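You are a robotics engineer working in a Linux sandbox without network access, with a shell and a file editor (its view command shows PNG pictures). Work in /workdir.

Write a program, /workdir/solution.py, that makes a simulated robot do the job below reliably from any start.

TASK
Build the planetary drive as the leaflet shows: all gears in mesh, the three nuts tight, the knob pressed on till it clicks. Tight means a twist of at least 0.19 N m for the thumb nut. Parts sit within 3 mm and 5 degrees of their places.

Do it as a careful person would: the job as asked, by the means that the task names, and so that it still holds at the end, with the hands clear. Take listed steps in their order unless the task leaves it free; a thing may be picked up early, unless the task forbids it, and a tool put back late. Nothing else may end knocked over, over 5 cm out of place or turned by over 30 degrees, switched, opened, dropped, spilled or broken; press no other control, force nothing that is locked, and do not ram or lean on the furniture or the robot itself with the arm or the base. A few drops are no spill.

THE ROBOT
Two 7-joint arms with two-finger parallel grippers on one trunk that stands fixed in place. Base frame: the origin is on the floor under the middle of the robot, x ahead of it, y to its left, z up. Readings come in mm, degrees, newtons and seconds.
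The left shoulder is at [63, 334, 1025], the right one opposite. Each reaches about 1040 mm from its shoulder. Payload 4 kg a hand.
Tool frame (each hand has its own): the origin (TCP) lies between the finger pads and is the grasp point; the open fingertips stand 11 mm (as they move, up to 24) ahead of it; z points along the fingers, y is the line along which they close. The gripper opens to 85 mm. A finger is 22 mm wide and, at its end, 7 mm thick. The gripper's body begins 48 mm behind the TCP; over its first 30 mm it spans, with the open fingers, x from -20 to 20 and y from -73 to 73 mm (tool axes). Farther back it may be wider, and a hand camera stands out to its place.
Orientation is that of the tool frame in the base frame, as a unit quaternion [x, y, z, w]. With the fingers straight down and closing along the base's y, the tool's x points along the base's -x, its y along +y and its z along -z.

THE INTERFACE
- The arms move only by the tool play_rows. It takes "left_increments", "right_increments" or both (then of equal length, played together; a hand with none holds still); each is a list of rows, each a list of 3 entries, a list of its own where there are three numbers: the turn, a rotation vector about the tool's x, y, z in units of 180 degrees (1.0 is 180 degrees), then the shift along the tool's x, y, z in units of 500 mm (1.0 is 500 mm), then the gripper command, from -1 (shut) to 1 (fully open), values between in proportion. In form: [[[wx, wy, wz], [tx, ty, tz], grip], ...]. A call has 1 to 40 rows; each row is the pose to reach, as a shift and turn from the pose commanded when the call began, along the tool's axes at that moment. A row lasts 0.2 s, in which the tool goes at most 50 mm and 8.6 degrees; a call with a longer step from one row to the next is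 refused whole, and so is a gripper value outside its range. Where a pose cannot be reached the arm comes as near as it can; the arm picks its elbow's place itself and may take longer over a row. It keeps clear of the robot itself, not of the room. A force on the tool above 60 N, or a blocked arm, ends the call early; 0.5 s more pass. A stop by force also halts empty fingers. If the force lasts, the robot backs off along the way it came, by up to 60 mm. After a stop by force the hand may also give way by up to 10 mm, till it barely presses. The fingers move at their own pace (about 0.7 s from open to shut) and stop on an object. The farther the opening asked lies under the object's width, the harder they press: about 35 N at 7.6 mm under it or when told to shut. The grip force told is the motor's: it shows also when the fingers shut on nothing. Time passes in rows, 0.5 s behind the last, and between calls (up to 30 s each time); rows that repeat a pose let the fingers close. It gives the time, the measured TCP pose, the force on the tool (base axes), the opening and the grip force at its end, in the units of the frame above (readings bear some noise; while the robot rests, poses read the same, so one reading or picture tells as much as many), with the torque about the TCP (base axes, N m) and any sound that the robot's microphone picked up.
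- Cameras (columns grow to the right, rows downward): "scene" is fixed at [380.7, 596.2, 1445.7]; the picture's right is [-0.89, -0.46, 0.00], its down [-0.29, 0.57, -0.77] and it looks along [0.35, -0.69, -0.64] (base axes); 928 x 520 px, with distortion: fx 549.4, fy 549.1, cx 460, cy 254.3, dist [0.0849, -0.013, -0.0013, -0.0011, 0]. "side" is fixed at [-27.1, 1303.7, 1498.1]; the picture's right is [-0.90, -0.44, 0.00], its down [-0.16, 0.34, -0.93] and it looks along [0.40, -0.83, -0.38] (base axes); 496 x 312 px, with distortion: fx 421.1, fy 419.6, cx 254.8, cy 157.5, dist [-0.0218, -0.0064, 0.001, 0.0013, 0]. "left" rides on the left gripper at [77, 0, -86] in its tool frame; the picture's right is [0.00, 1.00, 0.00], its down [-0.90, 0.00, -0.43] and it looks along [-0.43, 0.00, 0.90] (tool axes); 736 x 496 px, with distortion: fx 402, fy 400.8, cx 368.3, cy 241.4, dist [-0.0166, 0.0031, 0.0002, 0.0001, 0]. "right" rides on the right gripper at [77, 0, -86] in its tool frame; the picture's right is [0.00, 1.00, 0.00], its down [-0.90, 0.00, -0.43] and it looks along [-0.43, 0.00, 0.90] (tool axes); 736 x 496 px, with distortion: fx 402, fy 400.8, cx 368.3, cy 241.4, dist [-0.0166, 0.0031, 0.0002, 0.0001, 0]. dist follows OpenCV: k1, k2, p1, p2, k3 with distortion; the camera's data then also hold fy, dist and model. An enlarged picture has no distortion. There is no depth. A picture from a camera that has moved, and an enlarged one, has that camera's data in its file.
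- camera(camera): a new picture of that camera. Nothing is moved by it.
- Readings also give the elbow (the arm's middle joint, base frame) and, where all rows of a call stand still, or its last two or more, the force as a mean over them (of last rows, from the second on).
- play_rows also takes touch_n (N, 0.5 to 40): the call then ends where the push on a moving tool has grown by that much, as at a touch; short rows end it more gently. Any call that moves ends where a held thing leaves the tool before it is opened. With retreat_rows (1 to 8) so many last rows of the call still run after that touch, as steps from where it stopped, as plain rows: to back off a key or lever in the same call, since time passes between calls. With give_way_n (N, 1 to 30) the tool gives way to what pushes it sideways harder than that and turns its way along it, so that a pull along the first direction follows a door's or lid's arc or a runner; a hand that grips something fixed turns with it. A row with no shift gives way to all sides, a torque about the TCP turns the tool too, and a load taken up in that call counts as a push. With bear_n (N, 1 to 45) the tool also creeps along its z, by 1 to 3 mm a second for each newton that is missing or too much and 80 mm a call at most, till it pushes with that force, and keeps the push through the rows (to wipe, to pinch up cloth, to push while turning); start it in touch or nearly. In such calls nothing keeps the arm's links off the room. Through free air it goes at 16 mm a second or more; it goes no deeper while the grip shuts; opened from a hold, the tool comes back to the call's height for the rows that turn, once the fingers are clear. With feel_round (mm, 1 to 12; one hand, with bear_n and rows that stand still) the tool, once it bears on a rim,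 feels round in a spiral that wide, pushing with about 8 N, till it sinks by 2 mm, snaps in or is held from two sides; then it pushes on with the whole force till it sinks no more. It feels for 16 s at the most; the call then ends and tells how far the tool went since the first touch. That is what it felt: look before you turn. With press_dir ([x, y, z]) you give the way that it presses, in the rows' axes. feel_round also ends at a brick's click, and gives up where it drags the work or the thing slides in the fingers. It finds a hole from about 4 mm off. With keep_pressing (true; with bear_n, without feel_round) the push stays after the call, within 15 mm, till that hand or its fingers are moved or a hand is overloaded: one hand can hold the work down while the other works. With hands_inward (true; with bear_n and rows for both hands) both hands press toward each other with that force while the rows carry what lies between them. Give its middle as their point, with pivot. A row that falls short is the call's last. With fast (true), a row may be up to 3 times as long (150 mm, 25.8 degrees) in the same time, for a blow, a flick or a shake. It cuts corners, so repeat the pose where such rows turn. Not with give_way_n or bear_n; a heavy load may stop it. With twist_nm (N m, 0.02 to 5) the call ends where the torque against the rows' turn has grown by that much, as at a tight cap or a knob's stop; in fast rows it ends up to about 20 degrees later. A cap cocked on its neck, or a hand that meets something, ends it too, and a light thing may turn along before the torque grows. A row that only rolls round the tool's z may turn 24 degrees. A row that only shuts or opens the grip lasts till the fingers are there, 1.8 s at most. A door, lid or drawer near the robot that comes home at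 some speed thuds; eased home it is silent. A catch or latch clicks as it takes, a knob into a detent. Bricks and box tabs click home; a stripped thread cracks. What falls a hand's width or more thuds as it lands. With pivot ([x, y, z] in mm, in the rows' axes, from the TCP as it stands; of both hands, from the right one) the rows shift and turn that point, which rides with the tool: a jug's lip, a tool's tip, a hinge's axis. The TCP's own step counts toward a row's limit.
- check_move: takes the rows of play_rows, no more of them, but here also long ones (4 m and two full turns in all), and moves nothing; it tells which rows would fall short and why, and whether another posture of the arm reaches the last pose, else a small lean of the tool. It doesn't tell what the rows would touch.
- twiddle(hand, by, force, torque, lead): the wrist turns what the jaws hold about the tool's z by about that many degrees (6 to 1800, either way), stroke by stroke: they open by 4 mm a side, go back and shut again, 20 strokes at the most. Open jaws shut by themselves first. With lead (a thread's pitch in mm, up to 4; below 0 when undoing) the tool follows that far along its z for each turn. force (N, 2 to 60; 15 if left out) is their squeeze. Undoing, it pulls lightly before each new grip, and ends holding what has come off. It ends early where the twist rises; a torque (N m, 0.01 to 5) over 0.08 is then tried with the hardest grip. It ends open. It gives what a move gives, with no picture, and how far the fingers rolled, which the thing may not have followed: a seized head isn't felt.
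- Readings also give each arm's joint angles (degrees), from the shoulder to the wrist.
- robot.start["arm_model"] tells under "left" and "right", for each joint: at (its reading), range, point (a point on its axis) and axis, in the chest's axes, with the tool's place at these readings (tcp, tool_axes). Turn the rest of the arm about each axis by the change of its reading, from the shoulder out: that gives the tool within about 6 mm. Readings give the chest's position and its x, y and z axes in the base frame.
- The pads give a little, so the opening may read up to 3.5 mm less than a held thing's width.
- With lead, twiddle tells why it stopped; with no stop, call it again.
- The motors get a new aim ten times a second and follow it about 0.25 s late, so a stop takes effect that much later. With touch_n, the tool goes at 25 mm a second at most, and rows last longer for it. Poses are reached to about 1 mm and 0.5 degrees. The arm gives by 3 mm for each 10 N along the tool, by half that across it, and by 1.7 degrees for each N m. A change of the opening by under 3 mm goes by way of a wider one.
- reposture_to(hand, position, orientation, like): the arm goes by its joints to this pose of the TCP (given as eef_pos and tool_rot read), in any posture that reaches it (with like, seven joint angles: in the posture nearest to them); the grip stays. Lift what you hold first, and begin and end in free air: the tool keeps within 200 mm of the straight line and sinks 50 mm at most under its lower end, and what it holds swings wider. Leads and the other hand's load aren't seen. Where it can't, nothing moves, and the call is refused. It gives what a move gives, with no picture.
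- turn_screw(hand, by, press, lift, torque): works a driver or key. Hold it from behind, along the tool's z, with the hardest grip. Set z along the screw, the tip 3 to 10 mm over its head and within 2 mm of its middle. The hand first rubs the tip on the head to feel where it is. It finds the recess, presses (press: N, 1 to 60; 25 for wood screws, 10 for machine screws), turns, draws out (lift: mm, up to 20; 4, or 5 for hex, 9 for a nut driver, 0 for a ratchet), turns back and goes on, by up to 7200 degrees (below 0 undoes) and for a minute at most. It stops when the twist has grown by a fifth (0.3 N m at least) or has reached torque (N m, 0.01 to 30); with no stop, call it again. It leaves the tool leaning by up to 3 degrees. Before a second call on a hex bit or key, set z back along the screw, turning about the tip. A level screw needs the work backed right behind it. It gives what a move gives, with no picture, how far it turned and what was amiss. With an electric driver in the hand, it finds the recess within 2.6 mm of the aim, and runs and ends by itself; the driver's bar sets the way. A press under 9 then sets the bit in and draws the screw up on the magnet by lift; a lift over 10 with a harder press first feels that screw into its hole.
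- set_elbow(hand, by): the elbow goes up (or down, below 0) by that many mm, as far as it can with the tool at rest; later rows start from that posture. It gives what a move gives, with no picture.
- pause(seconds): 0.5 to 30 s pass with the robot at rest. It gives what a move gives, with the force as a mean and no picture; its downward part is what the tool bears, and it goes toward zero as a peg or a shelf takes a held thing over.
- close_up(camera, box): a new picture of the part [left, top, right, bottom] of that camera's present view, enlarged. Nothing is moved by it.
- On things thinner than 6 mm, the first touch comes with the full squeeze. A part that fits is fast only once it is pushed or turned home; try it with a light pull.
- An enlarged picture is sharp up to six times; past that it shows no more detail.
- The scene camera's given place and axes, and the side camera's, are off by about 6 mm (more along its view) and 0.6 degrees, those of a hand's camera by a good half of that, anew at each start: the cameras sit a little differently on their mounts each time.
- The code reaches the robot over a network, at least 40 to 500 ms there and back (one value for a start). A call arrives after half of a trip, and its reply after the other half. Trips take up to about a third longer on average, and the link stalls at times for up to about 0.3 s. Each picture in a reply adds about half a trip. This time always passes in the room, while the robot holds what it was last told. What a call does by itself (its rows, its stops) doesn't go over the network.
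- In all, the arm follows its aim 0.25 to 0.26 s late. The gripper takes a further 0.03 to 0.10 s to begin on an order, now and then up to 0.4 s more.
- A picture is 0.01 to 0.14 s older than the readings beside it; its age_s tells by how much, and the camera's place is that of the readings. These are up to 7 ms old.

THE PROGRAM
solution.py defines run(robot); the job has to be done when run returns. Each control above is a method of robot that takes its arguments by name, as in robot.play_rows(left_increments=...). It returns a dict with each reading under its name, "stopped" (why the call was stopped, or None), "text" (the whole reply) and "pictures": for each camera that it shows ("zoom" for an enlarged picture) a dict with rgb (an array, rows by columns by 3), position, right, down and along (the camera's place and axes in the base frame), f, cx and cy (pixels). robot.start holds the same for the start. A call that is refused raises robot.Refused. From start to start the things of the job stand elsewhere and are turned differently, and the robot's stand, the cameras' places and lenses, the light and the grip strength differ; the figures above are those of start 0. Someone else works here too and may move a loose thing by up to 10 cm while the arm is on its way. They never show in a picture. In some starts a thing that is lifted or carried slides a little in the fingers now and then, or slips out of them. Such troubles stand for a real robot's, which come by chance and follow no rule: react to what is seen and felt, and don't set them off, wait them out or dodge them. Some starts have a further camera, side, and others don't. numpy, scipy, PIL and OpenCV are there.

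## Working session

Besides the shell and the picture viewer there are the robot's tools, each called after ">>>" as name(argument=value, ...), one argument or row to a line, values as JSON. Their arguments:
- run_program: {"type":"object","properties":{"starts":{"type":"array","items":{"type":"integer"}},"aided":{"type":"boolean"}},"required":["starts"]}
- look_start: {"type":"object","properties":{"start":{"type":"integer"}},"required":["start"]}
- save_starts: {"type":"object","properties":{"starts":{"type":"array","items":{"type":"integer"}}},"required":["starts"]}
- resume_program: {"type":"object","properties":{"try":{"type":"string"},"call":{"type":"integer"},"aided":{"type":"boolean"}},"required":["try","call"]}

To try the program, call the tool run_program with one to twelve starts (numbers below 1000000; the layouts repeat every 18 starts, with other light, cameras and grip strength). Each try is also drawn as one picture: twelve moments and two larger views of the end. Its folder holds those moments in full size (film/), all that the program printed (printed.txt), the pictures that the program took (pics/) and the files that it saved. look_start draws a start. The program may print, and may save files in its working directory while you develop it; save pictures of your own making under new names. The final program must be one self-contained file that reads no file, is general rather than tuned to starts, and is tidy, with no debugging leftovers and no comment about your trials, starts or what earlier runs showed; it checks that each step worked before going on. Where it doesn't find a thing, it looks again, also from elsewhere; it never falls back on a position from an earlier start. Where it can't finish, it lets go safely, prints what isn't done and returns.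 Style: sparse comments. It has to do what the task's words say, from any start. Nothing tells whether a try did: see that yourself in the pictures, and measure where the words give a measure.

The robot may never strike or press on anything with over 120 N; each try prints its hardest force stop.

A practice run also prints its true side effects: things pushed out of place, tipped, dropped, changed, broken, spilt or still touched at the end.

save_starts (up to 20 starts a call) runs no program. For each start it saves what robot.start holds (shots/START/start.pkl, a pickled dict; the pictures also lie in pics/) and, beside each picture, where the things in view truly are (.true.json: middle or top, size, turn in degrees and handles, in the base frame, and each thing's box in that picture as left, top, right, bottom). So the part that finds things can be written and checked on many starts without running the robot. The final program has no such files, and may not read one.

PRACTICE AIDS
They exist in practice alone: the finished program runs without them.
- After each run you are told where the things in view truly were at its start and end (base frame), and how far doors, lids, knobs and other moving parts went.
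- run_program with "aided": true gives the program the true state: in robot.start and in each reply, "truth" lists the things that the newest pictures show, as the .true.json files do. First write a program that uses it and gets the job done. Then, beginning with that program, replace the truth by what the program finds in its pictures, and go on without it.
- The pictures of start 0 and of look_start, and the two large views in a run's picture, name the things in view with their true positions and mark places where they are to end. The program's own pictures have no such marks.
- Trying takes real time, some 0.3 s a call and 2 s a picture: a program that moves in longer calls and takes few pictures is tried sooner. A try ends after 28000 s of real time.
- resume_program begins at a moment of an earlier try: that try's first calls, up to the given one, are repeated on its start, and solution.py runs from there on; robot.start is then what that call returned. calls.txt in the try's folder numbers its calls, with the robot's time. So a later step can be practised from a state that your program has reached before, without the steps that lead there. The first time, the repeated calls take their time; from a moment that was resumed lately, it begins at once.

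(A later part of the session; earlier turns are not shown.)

```bash
cd /workdir && cat src/f_survey.py
```

```text
# ---------------------------------------------------------------- the bench and what lies on it

CELL, WORK_WIDTH = 2, 1020
LEAFLET_SLOPE, LEAFLET_HEIGHT = 60.5, 270


def bench_colour(colours):
    """The bench's colour among samples of chroma: the bluest that is common."""
    counts, *edges = np.histogram2d(colours[:, 0], colours[:, 1], 60, [[-0.6, 0.6]] * 2)
    counts = cv2.GaussianBlur(counts, (0, 0), 1)
    peaks = np.argwhere((counts == cv2.dilate(counts, np.ones((5, 5)))) & (counts >= 0.08 * counts.max()))
    peak = peaks[(peaks[:, 1] - peaks[:, 0]).argmax()]
    return np.median(colours[norm(colours[:, :2] - edges[0][peak] - 0.01) < 0.07], 0)


def disc(radius):
    return cv2.getStructuringElement(cv2.MORPH_ELLIPSE, (2 * int(radius) + 1,) * 2)


def opened(mask, radius):
    return cv2.morphologyEx(mask.astype(np.uint8), cv2.MORPH_OPEN, disc(radius)) > 0


def grown(mask, radius):
    return cv2.dilate(mask.astype(np.uint8), disc(radius)) > 0


def blobs(mask, least=1):
    """The connected patches of a mask, the largest first."""
    _, labels, stats, _ = cv2.connectedComponentsWithStats(mask.astype(np.uint8))
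    return [labels == i + 1 for i in np.argsort(-stats[1:, 4]) if stats[i + 1, 4] >= least]


def grid(frame, low, high, cell):
    u, v = np.meshgrid(*(np.arange(a, b, cell) for a, b in zip(low, high)), indexing="ij")
    return frame.world(np.dstack([u, v, np.zeros_like(u)]))


def ring_in(view):
    """Where the ring gear lies, judged by its size in one view; None if it isn't in plain sight."""
    red = view.chroma(1.5)[..., 0]
    for patch in blobs(opened(red - np.median(red) > 0.58, 1), 100):
        rim = view.on_level(np.argwhere(patch)[:, ::-1], 0)
        middle, radius = cv2.minEnclosingCircle(rim[:, :2].astype(np.float32))
        sight, spokes = np.r_[middle, 0] - view.pose.p, rim[:, :2] - middle
        size = max(np.ptp(rim @ unit(np.cross(Z, sight))) / 2 / RING.radius,
                   radius / (RING.radius - RING.height / 2 * norm(sight[:2]) / sight[2]))
        ring = view.pose.p + sight / size
        if np.mean(norm(spokes) < radius / 2) < 0.1 and len(set(heading(spokes) // 20)) > 12 and 550 < ring[2] < 1000:
            return ring
    return None


class Plan:
    """A level seen from above: for each cell and tint, the share of the views that show that tint there."""

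    def __init__(self, cells, views, screens=()):
        self.cells, votes = cells, {}
        hulls = [hull for screen in screens for hull in screen.hulls()]
        for view in views:
            pixels = view.project(cells).astype(np.float32)
            free = np.pad(1 - view.silhouette(hulls)[2:-2, 2:-2], 2)
            weight = sample(cv2.erode(free, disc(2)), pixels) * np.maximum(unit(view.pose.p - cells)[..., 2] - 0.6, 0)
            for name, mask in view.tints.items():
                votes[name] = votes.get(name, 0) + weight * sample(mask, pixels)
        self.share = {name: vote / np.maximum(votes["any"], 1e-3) for name, vote in votes.items()}

    def around(self, share, inner, outer):
        """The mean of share over a ring round each cell."""
        ticks = np.arange(-(outer // CELL), outer // CELL + 1) * CELL
        r = np.hypot(*np.meshgrid(ticks, ticks))
        kernel = (r >= inner) & (r <= outer)
        return cv2.filter2D(share.astype(float), -1, kernel / kernel.sum())

    def peaks(self, response, least, apart, most):
        found = []
        while response.max() > least and len(found) < most:
            spot = self.cells.reshape(-1, 3)[response.argmax()]
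            found.append((spot, response.max()))
            response = np.where(norm(self.cells - spot) < apart, 0, response)
        return found

    def candidates(self, shape, free, most):
        """The spots that look most like the shape, and how much."""
        inner, outer = {RING: (64, 75), COVER: (0, 10), SUN: (0, 18), PLANET: (0, 22)}.get(shape, (0, shape.radius))
        return self.peaks(self.around(self.share[shape.tint] * free, inner, outer), 0.5 if shape is SUN else 0.35,
                          1.9 * outer, most)


class Room:
    """The bench's frame has its origin at the front right corner, x toward the back wall and y to the left."""

    def __init__(self):
        self.parts, self.furniture, self.boards = [], [], []
        self.bench = self.depth = self.base = None

    @property
    def level(self):
        return self.bench.p[2]

    @property
    def open_air(self):
        return self.bench.world([0, 450, 250])

    @property
    def fixtures(self):
        far = 3000
        top, back_wall = Box(self.bench, (-3, -far, -far), (far, far, 0)), Box(self.bench, (self.depth, -far, -far), (far,) * 3)
        side_wall, doorway = Box(self.bench, (-far,) * 3, (far, -2, far)), Box(self.bench, (-far,) * 3, (-45, 35, far))
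        trunk = Box(Pose(np.zeros(3)), (-100, -420, 0), (130, 420, 900))
        return [top, back_wall, side_wall, doorway, trunk] + self.furniture + self.boards

    def floor(self, points):
        points = points * [1, 1, 0] + (self.level + 4) * Z
        return self.level + BOARD_HEIGHT * (clearance(self.boards, points[..., None, :]) < 0)

    def screened(self, views, part):
        """The views without the places where other parts hide this one."""
        others = [other for other in self.parts if other is not part and not other.doubt
                  and (other is not self.base or part.middle[2] < other.pose.p[2])]
        return [view.behind([other for other in others if other.distance(
            np.linspace(part.middle, view.pose.p, 30)).min() < part.shape.radius + 8]) for view in views]

    def drop_doubles(self, part):
        """Forgets the other guesses at the place where the part has been measured."""
        for other in list(self.parts):
            least = other.shape.radius if other.shape is part.shape else min(other.shape.radius / 2, 6)
            if other is not part and not other.mounted and part.distance(other.middle) < min(least, 9):
                self.parts.remove(other)

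    def measure_base(self, views):
        """Measures the base where it was; False if it isn't there. Cover and nuts tell what they hide: height and turn."""
        guess, free, nuts = self.base.pose, UPRIGHT, {}
        for part in self.parts:
            if part.mounted and part.shape in (COVER, NUT):
                pose, score = fit(part.shape, part.pose, self.screened(views, part), free=UPRIGHT)
                if part.shape is COVER:
                    guess, free = guess + (score > 0.55) * (pose.p - guess.at(COVER_SEAT)) * Z, FLAT
                elif score > 0.45 and norm((guess.world(STUDS) - pose.p)[:, :2]).min() < 5:
                    nuts[part] = pose
        screened = self.screened(views, self.base)
        pose, score = fit(BASE, guess, screened, (3, 2, 1.2, 0.7, 0.4, 0.25), free)
        if nuts:
            studs = (pose if score > FAIR else guess).world(STUDS)
            for nut in nuts.values():
                studs[norm(studs - nut.p).argmin(), :2] = nut.p[:2]
            middle = studs.mean(0)
            pose = Pose(middle, guess.R).spun(wrap(heading(studs - middle) - guess.yaw, BASE.period).mean())
        else:
            pose, score = max((pose, score + 0.08), best_turn(BASE, pose, screened, free), key=second)
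            if score < FAIR + 0.05:
                return False
        self.move_base(pose)
        for part, pose in nuts.items():
            part.pose, part.doubt = pose, 0
        return True

    def move_base(self, pose):
        """Notes a new pose of the base and of all that is mounted on it, and the bench's height under it."""
        old, rise = self.base.pose, (pose.p[2] - PLATE_HEIGHT - self.level) * Z
        self.bench += rise
        for box in self.furniture + self.boards:
            box.pose += rise
        for part in self.parts:
            if part.mounted:
                part.pose = part.pose.turned(turn(wrap(pose.yaw - old.yaw, 120) * Z), old.p) + (pose.p - old.p)

    def cells(self, height, border=50):
        return grid(self.bench + height * Z, (-border, -border), (self.depth + border, WORK_WIDTH), CELL)

    def within(self, points, border):
        x, y, _ = np.moveaxis(self.bench.local(points), -1, 0)
        return (x > border) & (x < self.depth - border) & (y > border)

    def fence(self, y):
        """Counts the bench from y on as crowded."""
        self.furniture = [Box(self.bench, (0, y, 0), (self.depth, 3000, 130 if y else 110)),
                          Box(self.bench, (0.57 * self.depth, y, 0), (self.depth, 3000, 500), LEAFLET_SLOPE)]

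    def sketch(self, view):
        """A first idea of the bench, from one view. False if that lacks the ring gear, whose size gives the height."""
        ring = ring_in(view)
        if ring is None:
            return False
        cells = grid(Pose(ring - 22 * Z), (-900, -900), (900, 900), 4)
        seen, plan = view.sees(cells), sample(view.chroma(1.5), view.project(cells))
        close = seen & (norm(cells - ring) < 300)
        plan -= bench_colour(plan[close])
        blue = opened(seen & (norm(plan[..., :2]) < 0.09) & (plan[..., 2] > -0.7), 1)
        joined = blobs(grown(blue | (seen & (plan[..., 1] < -0.4) & (plan[..., 2] > -0.7)), 1))
        top = max(joined, key=lambda patch: np.sum(patch & close)) & blue
        soft = cv2.GaussianBlur(top.astype(np.float32), (0, 0), 3)
        slope = (np.gradient(soft, axis=0) + 1j * np.gradient(soft, axis=1))[~grown(~seen, 8)]
        votes = [np.sum(abs(slope) * np.exp(-(wrap(np.angle(slope, True) - a, 90) / 3) ** 2)) for a in range(90)]
        R = turn((heading(ring) + wrap(np.argmax(votes) - heading(ring), 90)) * Z)
        spots = cells[top] @ R
        _, row, counts = np.unique(spots[:, 0] // 16, return_inverse=True, return_counts=True)
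        low, high = np.percentile(spots[counts[row] > 0.08 * counts.max()], [0.4, 99.6], axis=0)
        self.bench, self.depth = Pose(R @ low, R), high[0] - low[0]
        self.fence(0)
        return True

    def find_edges(self, views):
        """Measures the bench's edges. Gives how far its corner lies from where it seemed to."""
        plan = Plan(self.cells(2, 250), views)
        top = opened(plan.share["bench"] > 0.4, 2)
        spots = plan.cells[top & blobs(grown(top | (plan.share["wood"] > 0.4), 5))[0]]

        def profiles(yaw):
            return [np.histogram(v, np.arange(v.min() - 4, v.max() + 6, CELL)) for v in (spots @ turn(yaw * Z)).T[:2]]

        yaw = max(self.bench.yaw + np.arange(-3.9, 4, 0.2),
                  key=lambda yaw: sum(np.sum(np.diff(counts) ** 2.) for counts, _ in profiles(yaw)))
        xs, ys = (edges[:-1][counts > 0.22 * counts.max()] for counts, edges in profiles(yaw))
        R, corner = turn(yaw * Z), self.bench.p
        self.bench, self.depth = Pose(R @ [xs[0], ys[0], self.level], R), np.ptp(xs)
        self.fence(0)
        return norm(self.bench.p - corner)

    def find_base(self, views):
        """Finds the drive base; the first time, that also tells the bench's height."""
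        plan = Plan(self.cells(PLATE_HEIGHT), views)
        body = plan.share["any"] - plan.share["bench"] - plan.share["wood"] - plan.share["green"]
        response = (plan.around(body, 0, 70) - 0.7 * plan.around(body, 88, 110)) * self.within(plan.cells, 60)
        if self.base:
            response *= norm(plan.cells - self.base.pose.p) < 150
        rises, free = ((0,), FLAT) if self.base else (range(-30, 31, 15), UPRIGHT)
        fits = [fit(replace(BASE, trio=None), Pose(spot + rise * Z), views, (14, 9, 6, 4, 2.5, 1.5), free)
                for (spot, _), rise in product(plan.peaks(response, 0.3, 80, 3), rises)]
        pose, score = max(fits, key=second, default=(None, 0))
        if score < 0.3:
            raise Trouble("the drive base is not in sight")
        turns = [pose.spun(heading(pose.p) + yaw) for yaw in range(-60, 60, 6)]
        pose, _ = max((fit(BASE, guess, views, (2.5, 1.5), free) for guess in turns), key=second)
        if self.base:
            self.move_base(pose)
        else:
            self.bench += (pose.p[2] - PLATE_HEIGHT - self.level) * Z
            self.base = Part(BASE, pose, mounted=True)
            self.parts.append(self.base)

    def footprint(self, spots, height, slope=90):
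        (_, _), _, yaw = cv2.minAreaRect(spots[:, :2].astype(np.float32))
        frame = Pose(self.bench.p, turn((self.bench.yaw + wrap(yaw - self.bench.yaw, 90)) * Z))
        local = frame.local(spots)[:, :2]
        return Box(frame, np.r_[local.min(0) - 1, 0], np.r_[local.max(0) + 1, height], slope)

    def furnish(self, views):
        """Measures the boards, the leaflets and whatever else stands about."""
        plan = Plan(self.cells(BOARD_HEIGHT), views)
        share, cells = plan.share, plan.cells
        wood = opened((share["wood"] > 0.4) & self.within(cells, 0), 2)
        self.boards = [self.footprint(cells[patch & wood], BOARD_HEIGHT) for patch in blobs(grown(wood, 7), 3000)]
        solid = (share["bench"] < 0.12) & (share["wood"] + share["blue"] + share["red"] < 0.7) & self.within(cells, 4)
        solid = binary_fill_holes(~opened(~solid, 1))
        self.fence(WORK_WIDTH)
        for patch in blobs(opened(solid & (self.base.distance(cells) > 4), 8)):
            x, y, _ = self.bench.local(cells[patch]).max(0)
            if share["green"][patch].mean() > 0.4:
                self.furniture.append(self.footprint(cells[patch], 30))
            elif x > self.depth - 70 and patch.sum() * CELL ** 2 > 8000:
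                core = opened(patch, 24)
                self.furniture.append(self.footprint(cells[core if core.any() else patch], LEAFLET_HEIGHT, LEAFLET_SLOPE))
            elif y > WORK_WIDTH - 20:
                self.furniture.append(self.footprint(cells[patch], 130))

    def spot_parts(self, views, near=None):
        """Adds a rough guess for each thing on the bench that looks like a part and isn't known yet."""
        plan = Plan(self.cells(12), views, [part for part in self.parts if part.mounted] + self.furniture[2:])
        cells = plan.cells
        free = self.within(cells, 3) & (clearance(self.furniture, cells[..., None, :] - 11 * Z) > 2)
        if near is not None:
            free &= norm((cells - near)[..., :2]) < 220

        def beside(part):
            gap = norm((cells - part.middle)[..., :2])
            return (gap > part.shape.radius + 3) | (gap < 58) & (part.shape is RING)

        for part in self.parts:
            free &= beside(part)
        for shape, count in KIT.items():
            doubts = [part.doubt for part in self.parts if part.shape is shape]
            if doubts.count(0) == count:
                continue
            missing = max(count - len(doubts), 0)
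            spots = plan.candidates(shape, free, 6 if shape is COVER else missing + 1)
            found = [(Pose(np.r_[spot[:2], self.floor(spot)]), likeness) for spot, likeness in spots]
            if shape is COVER:
                fits = [fit(replace(COVER, trio=None), Pose(np.r_[pose.p[:2], self.level + rise]), views, (4, 2.5, 1.5),
                            UPRIGHT) for pose, _ in found for rise in (0, BOARD_HEIGHT)]
                found = [(pose, score) for pose, score in sorted(fits, key=second)[-1:] if score > 0.35]
            found = [Part(shape, pose, doubt=3.5 - likeness) for pose, likeness in found]
            self.parts += found
            for part in found[:missing]:
                free &= beside(part)

    def spot_on_base(self, views, shape):
        """Adds rough guesses for a part that may have fallen onto the base."""
        mounted = [part for part in self.parts if part.mounted and part is not self.base]
        top = 21 if any(part.shape is COVER for part in mounted) else 8 if len(mounted) > 3 else 0
        alike = [part for part in mounted if part.shape.tint == shape.tint and part.shape is not COVER]
        plan = Plan(self.cells(PLATE_HEIGHT + top + 8), views, alike)
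        for spot, likeness in plan.candidates(shape, norm((plan.cells - self.base.pose.p)[..., :2]) < 75 + shape.radius, 2):
            self.parts.append(Part(shape, Pose(spot - 8 * Z), doubt=4.5 - likeness))
```

```bash
cd /workdir && cat src/h_job.py
```

```text
# ---------------------------------------------------------------- the job

@dataclass(frozen=True, eq=False)
class Step:
    shape: Shape
    place: np.ndarray   # of the part's foot, in the base's frame
    travel: float       # from where it meets its guide down to its seat


STEPS = ([Step(BUSH, stud, 29) for stud in STUDS] + [Step(PLANET, stud, 16) for stud in STUDS]
         + [Step(SUN, 0 * Z, 15), Step(RING, 0 * Z, 15), Step(COVER, COVER_SEAT * Z, 17.8)]
         + [Step(NUT, stud + 21.5 * Z, 7.5) for stud in STUDS] + [Step(KNOB, 34.5 * Z, 8.5)])
OVERVIEW = ((100, 130), (400, 120), (230, 200), (100, 400), (100, 650), (400, 760), (150, 860))
ATTEMPTS, FIRST_STROKE = 14, 90
SNUG, TWISTS = 0.16, (0.3, 0.27, 0.24, 0.22, 0.21)   # N m; the later twists are for fingers that slip before the first


class Job:
    def __init__(self, robot):
        self.robot, self.room = robot, Room()
        self.arms = left, right = [Hand(robot, side, self.room) for side in ("left", "right")]
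        left.other, right.other = right, left
        self.hands = []      # the arms that reach the work
        self.hand = None     # the one at work; it has measured the base
        self.seated, self.done = {}, []

    # ------------ finding things

    def find_bench(self):
        for camera in ("scene", "right", "left", "side"):
            if camera in self.robot.start["pictures"]:
                if self.room.sketch(View(self.robot.camera(camera=camera)["pictures"][camera])):
                    return
        for arm in self.arms:   # the hands may be in the way
            arm.move(arm.aim + (arm.shoulder[2] + np.random.uniform(20, 200) - arm.aim.p[2]) * Z)
        raise Trouble("the ring gear is not in sight")

    def prepare(self):
        if self.room.bench is None:
            self.find_bench()
        middles = {arm: self.room.bench.world([270, y, 30]) for arm, y in zip(self.arms, (530, 410))}
        spans = {arm: norm(middles[arm] - arm.shoulder) for arm in self.arms}
        self.hands = [arm for arm in self.arms if spans[arm] <= max(900, min(spans.values()))]
        views = {}
        for arm in self.hands:
            arm.other.park()
            views[arm] = arm.calibrate(middles[arm]) + self.overview(arm)
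        if self.room.find_edges(sum(views.values(), [])) > 90:
            raise Trouble("the bench ends elsewhere than it seemed to")
        for measure in (self.room.find_base, self.room.find_edges, self.room.furnish, self.take_stock):
            measure(sum(views.values(), []))
        for arm in self.hands[::-1]:
            self.use(arm)
            close = self.inspect(4)
            arm.mount = refine_mount(arm.mount, BASE, self.room.base.pose, views[arm] + close)
        self.hand = None

    def nearest(self, point):
        return sorted(self.hands, key=lambda arm: norm(arm.shoulder - point) - 70 * (arm is self.hand))

    def overview(self, arm, shift=(0, 0)):
        points = [self.room.bench.world([*np.add(spot, shift), 0]) for spot in OVERVIEW]
        return [arm.overlook(point) for point in points if self.nearest(point)[0] is arm]

    def take_stock(self, views):
        self.room.parts = [part for part in self.room.parts if part.mounted]
        self.room.spot_parts(views)

    def survey(self):
        """Looks the whole bench over again, from new places."""
        views, self.hand = [], None
        for arm in sorted(self.hands, key=lambda arm: arm.parked):
            arm.other.park()
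            for shift in np.outer((-1, 1), 60 * toward(np.random.uniform(0, 180))[:2]):
                views += self.overview(arm, shift)
        self.take_stock(views)
        return views

    def look_round(self, point):
        return [self.hand.overlook(point + 75 * toward(self.room.bench.yaw + a)) for a in (60, 180, 300)]

    def loose(self, shape):
        """The parts of a kind yet to be mounted: first any that lie on the base, then the surest."""
        return sorted((part for part in self.room.parts if part.shape is shape and not part.mounted),
                      key=lambda part: (part.middle[2] < self.room.base.pose.p[2], part.doubt))

    def find(self, shape):
        if not self.loose(shape):
            views = self.survey()
            self.room.spot_on_base(views, shape)
        if not self.loose(shape):
            raise Trouble(f"no {shape.name} is in sight")
        return self.loose(shape)[0]

    def examine(self, part):
        """Measures a part from close by."""
        views, radius = [], max(part.shape.radius, part.shape.height / 2) + 15
        for count in (1, 2, 3, 4):
            views.append(self.hand.look(part.middle, min(radius, 80), views))
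            if count > 1:
                pose, score = locate(part.shape, part.pose, self.room.screened(views, part))
                if score > FAIR and (count > 2 or score > 0.45 and pose.tilt < 20):
                    part.pose, part.doubt = pose.levelled(part.shape.height / 2) if pose.tilt * radius < 80 else pose, 0
                    return self.room.drop_doubles(part)
                if score < 0.35 and count > 2:
                    break
        self.room.parts.remove(part)
        self.room.spot_parts(self.look_round(part.middle), part.middle)
        for again in self.loose(part.shape):
            if again.doubt and norm((again.middle - part.middle)[:2]) < 5:
                self.room.parts.remove(again)
        raise Trouble(f"no {part.shape.name} lies where one seemed to")

    def inspect(self, count=2):
        """Measures the base afresh and gives the views of it."""
        base = self.room.base
        for _ in range(3):
            views = []
            for _ in range(count):
                views.append(self.hand.look(base.pose.at(15), 82, views, slant=35))
            if self.room.measure_base(views):
                return views
            self.room.find_base(self.look_round(base.pose.p))
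        raise Trouble("the drive base can't be measured")

    def use(self, arm):
        if arm is not self.hand:
            arm.other.park()
            self.hand = arm
            self.inspect()

    def base_stayed(self):
        """Whether the base still seems to stand where it was measured."""
        view, shifts = self.hand.picture(), []
        for part in [self.room.base, *self.seated.values()]:
            pose, score = fit(part.shape, part.pose, self.room.screened([view], part), (2, 1.2, 0.7, 0.5), SHIFT)
            if score > 0.5:
                shifts.append(pose.p - part.pose.p)
        return bool(shifts) and norm(np.median(shifts, 0)) < 1.2

    # ------------ setting parts down on the bench

    def free_spots(self, part):
        """Level places with room round them, and their costs."""
        room, radius = self.room, max(part.shape.radius, part.shape.height / 2)
        spots = grid(room.bench, (radius + 65, 120), (room.depth - 150, 800), 12).reshape(-1, 3)
        floors = room.floor(spots[:, None] + min(radius + 8, 50) * toward(np.arange(0, 360, 45)))
        spots[:, 2] = floors[:, 0]
        things = room.furniture + [other for other in room.parts if other is not part]
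        gap = np.min([thing.distance(spots + 5 * Z) for thing in things], 0) - radius
        cost = 60 / np.clip(gap, 1, 90) + np.max([norm(spots - arm.shoulder) for arm in self.hands], 0) / 200
        cost += norm(spots - part.middle) / 400 + np.where((gap < 8) | (np.ptp(floors, axis=1) > 0), np.inf, 0)
        best = []
        while np.isfinite(cost.min()) and len(best) < 5:
            best.append((spots[cost.argmin()], cost.min()))
            cost[norm(spots - spots[cost.argmin()]) < 60] = np.inf
        if not best:
            raise Trouble(f"the bench has no room for the {part.shape.name}")
        return best

    def rests(self, arm, part, tool, spots, standing):
        """Poses in which a part held by tool can be let go, and their costs.

        A small part may lean a little, for it rights itself. A lying one should be easy to stand up."""
        side, poses, extra = unit(-tool.axis * [1, 1, 0]), [], []
        leaning = [unit(Z + 0.2 * side)] * bool(part.shape.radius < 15 and tool.tilt < 135)
        for i, up in enumerate([Z] + leaning if standing else [side]):
            R = swing(up, Z)
            rest = Part(part.shape, Pose(-R[:, 2] * part.shape.height / 2, R))
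            poses += [rest.pose.turned(turn(a * Z), np.zeros(3)) + -rest.foot * Z for a in range(0, 360, SPIN_STEP)]
            extra += [0.5 * i] * (360 // SPIN_STEP)
        places = [pose + spot for spot, _ in spots for pose in poses]
        cost = np.add.outer([cost for _, cost in spots], extra).ravel()
        if not standing:
            p, R = stack(places)
            R = stance(heading(R[:, :, 2]), -25)
            cost += np.minimum(arm.effort(p - 30 * R[:, :, 2], R, 36, arm.obstacles(part), 0), 6)
        return places, cost

    def set_down(self, standing):
        arm, part = self.hand, self.hand.load
        places, cost = self.rests(arm, part, arm.hold.inv(), self.free_spots(part), standing)
        goal = arm.carry(places + [place + 6 * Z for place in places], 45, np.r_[cost, cost + 3]) @ arm.hold.inv()
        arm.move(goal + 14 * Z, shift=15)
        arm.feel(26, 2.5, 1.5)
        arm.release()
        part.doubt = 1
        arm.withdraw()

    def rearrange(self, part):
        """Leaves a part on a free spot, standing if possible. False if it can't be grasped."""
        spots = self.free_spots(part)
        for standing in (True, False)[:1 + (part.pose.tilt > 30)]:
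            def onward(arm, grasp):
                places, cost = self.rests(arm, part, grasp.tool, spots, standing)
                return np.min(cost + arm.costs_to_put(part, grasp.tool, grasp.width, places))

            if self.pick(part, onward, standing):
                self.set_down(standing)
                return True
        return False

    def make_room(self, part):
        """Measures a neighbour of the part more closely, or else moves one away."""
        near = [other for other in self.room.parts
                if other is not part and not other.mounted and other.distance(part.middle) < part.shape.radius + 40]
        for other in sorted(near, key=lambda other: (not other.doubt, other.distance(part.middle))):
            if other.doubt:
                return self.examine(other)
            if self.rearrange(other):
                return
        raise Trouble(f"the fingers have no room at the {part.shape.name}")

    def pick(self, part, onward, standing=True):
        """Picks a part up with the nearest arm that has a grasp for it. False if none has."""
        for arm in self.nearest(part.middle):
            grasps = arm.choose(part, onward, standing)
            if grasps and arm is not self.hand:
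                self.use(arm)
                self.examine(part)
                grasps = arm.choose(part, onward, standing)
            if grasps:
                arm.pick(part, grasps)
                return True
        return False

    # ------------ mounting

    def seat(self, step):
        """Where a part belongs; the sun and the ring are turned to mesh with the planets as they stand."""
        base, spin = self.room.base.pose, 0
        if step.shape in (SUN, RING):
            lag = np.mean([wrap(part.pose.yaw - base.yaw, PLANET.period) / PLANET.period
                           for part in self.seated.values() if part.shape is PLANET])
            spin = (-lag if step.shape is SUN else lag + 0.5) * step.shape.period
        return (base @ Pose(step.place)).spun(spin)

    def sits(self, step, pose):
        seat = self.seat(step)
        off, spin = seat.local(pose.p), wrap(pose.yaw - seat.yaw, step.shape.period or 1e-6)
        highest = step.travel + 1 if step.shape is NUT else 2
        return pose.tilt < 4 and norm(off[:2]) < 2 and -2 < off[2] < highest and abs(spin) < 4

    def fetch(self, step):
        """Gives a part for this step, held so that it can be mounted unless it is in its place already."""
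        for _ in range(6):
            part = self.find(step.shape)
            self.use(self.nearest(part.middle)[0])
            self.examine(part)

            def onward(arm, grasp):
                lean = np.degrees(np.arcsin(grasp.tool.R[2, 0]))
                places, sweep = spins(self.seat(step), step.shape.period), FIRST_STROKE * (step.shape is NUT)
                return arm.costs_to_put(part, grasp.tool, grasp.width, places, sweep).min() + ((lean - 18) / 18) ** 2

            if self.sits(step, part.pose) or part.pose.tilt < 60 and self.pick(part, onward):
                return part
            if not self.rearrange(part):
                self.make_room(part)
        raise Trouble(f"the {step.shape.name} won't lie so that it can be mounted")

    def offer(self, step):
        """Holds the load just over its guide. Gives the tool's pose for the seated part."""
        arm, sweep = self.hand, FIRST_STROKE * (step.shape is NUT)
        for doubtful in (True, False):
            rise = (SUN.height if len(self.seated) > 6 else STUD.height) + 14 - step.place[2]
            place = arm.carry(spins(self.seat(step), step.shape.period), rise, sweep=sweep)
            if not doubtful or self.base_stayed():
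                break
            self.inspect()
        for _ in range(2):
            arm.gauge_load()
            goal = place @ arm.hold.inv()
            arm.move(goal + (step.travel + 3) * Z, shift=5, spin=4)
        return goal

    def slide_on(self, step, goal):
        """Lets the load down to its seat, and jiggles it where it catches. True if it got there."""
        arm = self.hand

        def gap():
            return arm.tcp.p[2] - goal.p[2]

        mouth = goal + (step.travel - 4) * Z
        arm.play(line(arm.aim, mouth, shift=1) + line(mouth, goal + -2 * Z, shift=2), touch_n=4)
        for force, radius in ((5, 1.4), (7, 2.1), (10, 2.8)):
            if gap() > 1:
                arm.play(line(arm.aim, goal + -2 * Z, shift=1.5), touch_n=force if gap() < step.travel - 3 else 4)
            if gap() < 2.5:
                break
            arm.jiggle(goal + gap() * Z, radius)
        return gap() < 2.5 and norm((arm.tcp.p - goal.p)[:2]) < 3

    def start_nut(self, step, goal):
        """Turns a nut onto its thread. True if it withstands a light pull."""
        arm = self.hand
        arm.play(line(arm.aim, goal, shift=0.8), touch_n=3)
        start = Pose(np.r_[goal.p[:2], arm.tcp.p[2] - 1], goal.R)
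        path = helix(start, (goal @ arm.hold).p, FIRST_STROKE)
        arm.play(path + path[-1:], twist_nm=SNUG)
        return not arm.feel(-7, 2.5, 0.7) and arm.holds()

    def press_knob(self, step, goal):
        """Presses the knob onto the shaft. True once it has clicked."""
        arm = self.hand
        arm.heard = ""
        arm.play(line(arm.aim, goal, shift=1), touch_n=3)
        for force in (9, 9, 13, 20):
            arm.play(line(arm.aim, goal + -force / 2 * Z, shift=1), touch_n=force)
            if "snap" in arm.heard or "click" in arm.heard:
                arm.feel(8, 7, 1)
                return True
            arm.jiggle(goal + (arm.tcp.p - goal.p) * Z, 1 + force / 12)
        return False

    def confirm(self, step, part):
        """Checks from two sides that a part sits as it should, and notes how."""
        part.mounted = True
        views = self.room.screened(self.inspect(), part)
        pose, score = fit(step.shape, part.pose, views, free=UPRIGHT)
        if score < 0.5:
            pose, score = max((pose, score + 0.05), locate(step.shape, part.pose, views), key=second)
        if score < 0.3 or not self.sits(step, pose):
            part.mounted, part.doubt = False, 1
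            raise Trouble(f"the {step.shape.name} doesn't sit right")
        part.pose, self.seated[step] = pose, part

    def put_on(self, step):
        arm, part = self.hand, self.hand.load
        insert = {NUT: self.start_nut, KNOB: self.press_knob}.get(step.shape, self.slide_on)
        for _ in range(3):
            if insert(step, self.offer(step)):
                arm.release()
                part.pose = part.pose.levelled()
                return arm.withdraw()
            arm.withdraw()
            self.inspect()
        raise Trouble(f"the {step.shape.name} won't go on")

    def mount(self, step):
        part = self.fetch(step)
        held = self.hand.load
        if held:
            self.put_on(step)
        if not held or step.shape is not KNOB:   # the click is the knob's proof
            self.confirm(step, part)

    def take_nut(self, nut, seat):
        """Brings the fingers round a started nut, so that they can turn it far. Gives that sweep."""
        options, width = {}, 2 * NUT.radius
        for arm, lean, sweep, rise in product(self.hands, range(0, 49, 8), (150, 120, 90, 60), (0, 1.5)):
            R = stance(0, lean)
            tip = min(0.3 * lean, 7.7) * X + (max(1.8 + 11 * R[0, 2], 3) + rise) * Z   # the pads cover the whole rim
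            tool = Pose(tip - fingertip(width) * R[:, 2], R)
            costs = np.max([arm.costs_to_put(nut, tool, width + 2, spins(Pose(p, nut.pose.R)), sweep)
                            for p in (nut.pose.p, seat.p)], 0)
            costs += rise + 200 / sweep + lean / 35 + 0.3 * (arm is not self.hand)
            options.setdefault((arm, sweep), []).extend(
                Grasp(spin @ tool, width, width + 9, cost) for spin, cost in zip(spins(Pose(np.zeros(3))), costs))
        arm, sweep = min(options, key=lambda key: min(grasp.cost for grasp in options[key]))
        self.use(arm)
        arm.reach_for(nut, options[arm, sweep], sweep)
        return sweep

    def tighten(self, step):
        """Runs a nut down stroke by stroke and pulls it tight. False if the fingers slip too soon."""
        nut = self.seated[step]
        sweep = self.take_nut(nut, self.seat(step))
        arm, seat = self.hand, self.seat(step)
        for _ in range(int((nut.pose.p[2] - seat.p[2] + 2) * 360 / sweep)):
            if arm.stroke(nut, seat, sweep, SNUG):
                break
        tight = any(arm.stroke(nut, seat, 45, twist, exact=True) for twist in TWISTS)
        arm.withdraw()
        views, seat = self.room.screened(self.inspect(), nut), self.seat(step)
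        nut.pose, _ = max((fit(NUT, seat + rise * Z, views, free=UPRIGHT) for rise in range(8)), key=second)
        if nut.pose.p[2] - seat.p[2] > 1.5:
            raise Trouble("the thumb nut has not come down")
        return tight

    # ------------ the whole

    def recover(self):
        """After trouble: gets the hand free and clear, and looks for what it has lost."""
        arm = self.hand
        if arm:
            arm.read(self.robot.pause(seconds=2))
            lost = arm.load if arm.load and not arm.holds() else None
            if lost:
                self.room.parts.remove(lost)
                arm.load = None
            arm.withdraw()
            if arm.load:
                self.set_down(standing=arm.hold.axis[2] < -0.4)
            if lost:
                views = self.look_round(lost.middle * [1, 1, 0] + self.room.level * Z)
                self.room.spot_parts(views, lost.middle)
                if self.room.base.distance(lost.middle) < 80:
                    self.room.spot_on_base(views, lost.shape)
            self.hand = None

    def carry_out(self, step):
        if step not in self.seated:
            self.mount(step)
        if step.shape is not NUT or any(self.tighten(step) for _ in range(4)):
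            self.done.append(step)
        else:
            print("A thumb nut is turned as hard as the fingers can, but doesn't prove tight.")

    def persist(self, task, *args):
        for attempt in range(ATTEMPTS):
            try:
                if attempt:
                    self.recover()
                return task(*args)
            except (Trouble, self.robot.Refused) as trouble:
                print(f"Setback: {trouble}.")
        raise Trouble("too many setbacks")

    def build(self):
        self.persist(self.prepare)
        for step in STEPS:
            self.persist(self.carry_out, step)

    def finish(self):
        """Lets go of anything still held, on whatever is beneath it, and takes the hands clear."""
        for arm in self.hands:
            if arm.load:
                arm.feel(250, 3, 4)
                arm.release()
                arm.withdraw()
            arm.park()


def run(robot):
    job = Job(robot)
    for task in (job.build, job.finish):
        try:
            task()
        except (Trouble, robot.Refused) as trouble:
            print(f"Stopped: {trouble}.")
    left = [step.shape.name for step in STEPS if step not in job.done]
    print("Not done: " + ", ".join(left) + "." if left else "The planetary drive is built.")
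```

```bash
cd /workdir && cat tmp/t18.py; echo ----; cat tmp/t14.py; echo ----; ls runs/033_start239; tail -3 runs/033_start239/calls.txt | cut -c1-200; cat runs/033_start239/printed.txt | tail -5; cat dev/trace.py
```

```text
exec(open('/workdir/dev/common.py').read())
import resource
M=lambda s:print(s,resource.getrusage(0).ru_maxrss//1024,'MB',round(time.time()-t0,1))
t0=time.time(); M('start')
d='/workdir/runs/023_start30'; run=os.path.basename(d); S=states(run)[0]; V=[]
for k,side in enumerate(('left','right')):
    num=lambda f:int(os.path.basename(f).split('_')[0]); z=min(map(num,glob.glob(d+'/pics/*zoom*png'))); n=sum(num(f)<z for f in full_pics(run,side))
    W=[view_of(f,PP(S['arms'][k][0]),np.array(S['arms'][k][2])) for f in full_pics(run,side)[:n]]; V+=W; solve_mount(W[:7]); M('mount')
m=room_of(S); m.base=None; m.parts=[]
m.find_edges(V); M('edges'); m.find_base(V); M('base'); m.furnish(V); M('furn'); m.spot_parts(V); M('parts'); refine_mount(PP(S['arms'][1][0]),BASE,m.base.pose,W); M('refine'); print(m.base.pose.p,len(m.parts))
----
exec(open('/workdir/dev/common.py').read())
rng=np.random.default_rng(0)
for d in sorted(glob.glob('/workdir/runs/023*')):
    run=os.path.basename(d); S=states(run)[0]; V=[]
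    calls=[l for l in open(d+'/calls.txt')][:S['call']]
    for k,side in enumerate(('left','right')):
        num=lambda f:int(os.path.basename(f).split('_')[0]); z=min(map(num,glob.glob(d+'/pics/*zoom*png'))); n=sum(num(f)<z for f in full_pics(run,side))
        if S['arms'][k][2] is not None: V+=[view_of(f,PP(S['arms'][k][0]),np.array(S['arms'][k][2])) for f in full_pics(run,side)[:n]]
    m=room_of(S); b=m.bench; base=m.base.pose; m.base=None; m.parts=[]
    e=np.array([rng.choice([-40,20]),rng.choice([-40,50]),rng.choice([-35,35])]); m.bench=b+b.R@e; m.depth+=rng.choice([-110,40])
    t=time.time(); m.find_edges(V); a=np.r_[b.local(m.bench.p),m.depth].round(); t1=time.time(); m.find_base(V); t2=time.time(); m.find_edges(V)
    print(run,len(V),e,a,np.r_[b.local(m.bench.p),m.depth].round(),(m.base.pose.p-base.p).round(1),round(t1-t),round(t2-t1))
----
calls.txt
film
film.png
pics
printed.txt
solution.py
trace.txt
59 129.0 s close_up
60 131.6 s play_rows
61 138.6 s close_up


# ==== dev trace
import time as _time, functools as _ft, pickle as _pk, traceback as _tb
np.set_printoptions(precision=2,suppress=True,linewidth=200)
_T=dict(t=0,n=0,pic=0,job=None,log=None,last=None)
def _log(*a):
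    if _T['log'] is None: _T['log']=open('trace.txt','w',buffering=1)
    print(f"{_T['t']:.0f} c{_T['n']}",*[round(float(x),2) if isinstance(x,(float,np.floating)) else x for x in a],file=_T['log'])
def _wrap(owner,name,after=None,before=None):
    f=owner[name] if isinstance(owner,dict) else getattr(owner,name)
    def g(*a,**k):
        b=before(*a,**k) if before else None
        try: r=f(*a,**k)
        except Trouble as e:
            if not getattr(e,'logged',0): _log('!!',name,str(e)[:200]); e.logged=1
            raise
        try: after and after(r,b,*a,**k)
        except Exception as e: _log('logerr',name,repr(e))
        return r
    if isinstance(owner,dict): owner[name]=g
    else: setattr(owner,name,g)
class _Robot:
    def __init__(s,r): s.r=r; s.start=r.start; s.Refused=r.Refused
    def __getattr__(s,n):
        def g(**k):
            _T['n']+=1
            try: o=getattr(s.r,n)(**k)
            except s.r.Refused as e: _log('REFUSED',n,str(e)[:150]); raise
            _T['t']=o.get('t',_T['t'])
            side='left' if 'left_increments' in k else 'right'
            opts={a:b for a,b in k.items() if a in('touch_n','bear_n','twist_nm')}
            if o.get('heard') or (o.get('stopped') and not opts) or 'out of reach' in o['text']: _log('  *',n,o.get('heard'),str(o.get('stopped'))[:110],'OOR'*('out of reach' in o['text']))
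            if opts: _log('    ',opts,'STOP' if o['stopped'] else '',np.array(o[side+'_eef_pos']),np.array(o[side+'_wrist_force']),o[side+'_gripper_width'],*([o[side+'_moment'],o[side+'_finger_force'],round(Pose(0*Z,Rotation.from_quat(o[side+'_tool_rot']).as_matrix()@turn(180*X)).yaw)] if 'twist_nm' in k else []))
            return o
        return g
def _last(r,b,*a,**k): _T['last']=r[1]; _T.setdefault('sc',[]).append(round(float(r[1]),2))
_wrap(globals(),'fit',_last)
_wrap(globals(),'locate',lambda r,b,s,g,V:_log('  locate',s.name,len(V),r[0].p,'tilt',round(r[0].tilt),r[1]))
_wrap(Arm,'calibrate',lambda r,b,a,p:_log('calib',a.side,len(r),a.mount.p,a.tone))
_wrap(Room,'spot_parts',lambda r,b,m,*a:_log('spot',[(p.shape.name[-4:],*p.pose.p[:2].round().astype(int).tolist(),round(float(p.doubt),1)) for p in m.parts if p not in b]),lambda m,*a:list(m.parts))
_wrap(Room,'spot_on_base',lambda r,b,m,*a:_log('spot base',[(p.shape.name[-4:],*p.pose.p[:2].round().astype(int).tolist(),round(float(p.doubt),1)) for p in m.parts if p not in b]),lambda m,*a:list(m.parts))
def _b(j,*a): _T['sc']=[]; return j.room.base.pose
_wrap(Job,'inspect',lambda r,b,j,*a:_log('  inspect',j.hand.side,j.room.base.pose.p-b.p,wrap(j.room.base.pose.yaw-b.yaw),_T['sc'][0],_T['sc'][-1]),_b)
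_wrap(Job,'base_stayed',lambda r,b,j:_log('  stayed',r,_T['last']))
_wrap(Hand,'reach_for',lambda g,b,a,p,*x:_log('  reach',a.side,p.shape.name,'lean',round(np.degrees(np.arctan2(g.tool.R[2,0],-g.tool.R[2,2]))),'world',round(180-a.tcp.tilt),'cost',g.cost,'glance',_T['last'],x[1:]))
def _g(a): _T['sc']=[]; return a.hold
_wrap(Hand,'gauge_load',lambda r,b,a:_log('  load',a.hold.at(a.load.shape.height/2)-b.at(a.load.shape.height/2),rotvec(a.hold.R@b.R.T),_T['sc'][:2],max(_T['sc'][-27:]),a.width),_g)
_wrap(Job,'offer',lambda g,b,j,s:_log('  offer',g.p))
for _n in('slide_on','start_nut','press_knob'): _wrap(Job,_n,lambda r,b,j,s,g:_log('  inserted',r,j.hand.tcp.p-g.p))
_wrap(Job,'confirm',lambda r,b,j,s,p:_log('  seated',j.seat(s).local(p.pose.p),wrap(p.pose.yaw-j.seat(s).yaw,s.shape.period or 1e-6),_T['last']))
_wrap(Job,'tighten',lambda r,b,j,s:_log('  tight',j.seat(s).local(j.seated[s].pose.p)))
_wrap(Job,'set_down',lambda r,b,j,standing:_log('  set down',standing))
for _n in('recover','survey','rearrange','make_room'): _wrap(Job,_n,None,lambda *a,_n=_n:_log(_n))
def _state(j):
    f=lambda P:[P.p.round(3).tolist(),rotvec(P.R).round(3).tolist()]; m=j.room
    box=lambda B:[(f(b.pose),np.array(b.low,float).tolist(),np.array(b.high,float).tolist(),b.slope) for b in B]
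    return dict(call=_T['n'],bench=f(m.bench),depth=float(m.depth),furn=box(m.furniture),boards=box(m.boards),parts=[(p.shape.name,f(p.pose),float(p.doubt),p.mounted) for p in m.parts],
      arms=[(f(a.mount),np.mean(a.offsets,0).tolist(),None if a.tone is None else a.tone.tolist(),a.parked,float(a.opening)) for a in j.arms],hands=[j.arms.index(a) for a in j.hands],hand=j.hand and j.arms.index(j.hand),
      seated=[(STEPS.index(s),m.parts.index(p)) for s,p in j.seated.items()],done=len(j.done),model=j.robot.start['arm_model'])
def _step(j,s):
    _log('STEP',STEPS.index(s),s.shape.name)
    with open('states.txt','a') as o: o.write(repr(_state(j))+'\n')
_wrap(Job,'carry_out',None,_step)
if 'STATE' in globals():
    def _prepare(j):
        g=lambda a:Pose(np.array(a[0]),turn(a[1])); m=j.room; S=STATE; shapes={s.name:s for s in(BASE,*KIT)}
        box=lambda B:[Box(g(a),np.array(l),np.array(h),s) for a,l,h,s in B]
        m.bench,m.depth,m.furniture,m.boards=g(S['bench']),S['depth'],box(S['furn']),box(S['boards']); m.parts=[Part(shapes[n],g(a),d,k) for n,a,d,k in S['parts']]; m.base=m.parts[0]
        for a,(mo,o,t,pk,op) in zip(j.arms,S['arms']): a.mount=g(mo); a.offsets=[np.array(o)]*30; a.tone=t and np.array(t); a.parked=pk; a.opening=op
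        j.hands=[j.arms[i] for i in S['hands']]; j.hand=None if S['hand'] is None else j.arms[S['hand']]
        j.seated={STEPS[s]:m.parts[p] for s,p in S['seated']}; j.done=STEPS[:S['done']]
    Job.prepare=_prepare
    _co=Job.carry_out
    Job.carry_out=lambda j,s:None if s in j.done or STEPS.index(s)>STATE.get('last',99) else _co(j,s)
_run=run
def run(robot):
    r=_Robot(robot)
    if 'STATE' in globals():
        _T['n']=STATE['call']
        st=dict(r.pause(seconds=.5)); st['arm_model']=STATE['model']; st['pictures']={h:r.camera(camera=h)['pictures'][h] for h in('left','right')}; r.start=st
    try: _run(r)
    except Exception: _log(_tb.format_exc()); raise
    _log('END')
ATTEMPTS=5
def _pm(a,*poses,**pace):
    tr=a.follow(a.q,through([a.tcp,*poses],shift=15,spin=5)); return tr and (tr[-1],len(through([a.tcp,*poses],**pace)))
def _am(r,b,a,*p,**k):
    if b:
        e=a.chain(a.q)[1][3]-a.chain(b[0])[1][3]
        if norm(e)>12: _log('   elbow',a.side,b[1],e.round(),a.q.round(),b[0].round())
_wrap(Arm,'move',_am,_pm)
_wrap(Hand,'twist',lambda r,b,a,x:_T.setdefault('tw',[]).append(round(float(r),2)))
_wrap(Hand,'stroke',lambda r,b,a,n,s,sw,tw,exact=False:_log('  stroke',r,sw,tw,_T.pop('tw',''),n.pose.p[2]-s.p[2]))
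def _late(j,*a):
    if _T['t']>2900: raise Trouble('dev time limit')
_wrap(Job,'recover',None,_late)
_wrap(globals(),'refine_mount',lambda r,b,m,*a:_log('refined',r.p-m.p,rotvec(r.R@m.R.T)))
_wrap(Hand,'way_inland',lambda r,b,a,h:_log('  inland',round(a.room.bench.local(a.load.middle)[0]),(r[0].p-a.aim.p).round(),(r[-1].p-a.aim.p).round()))
```

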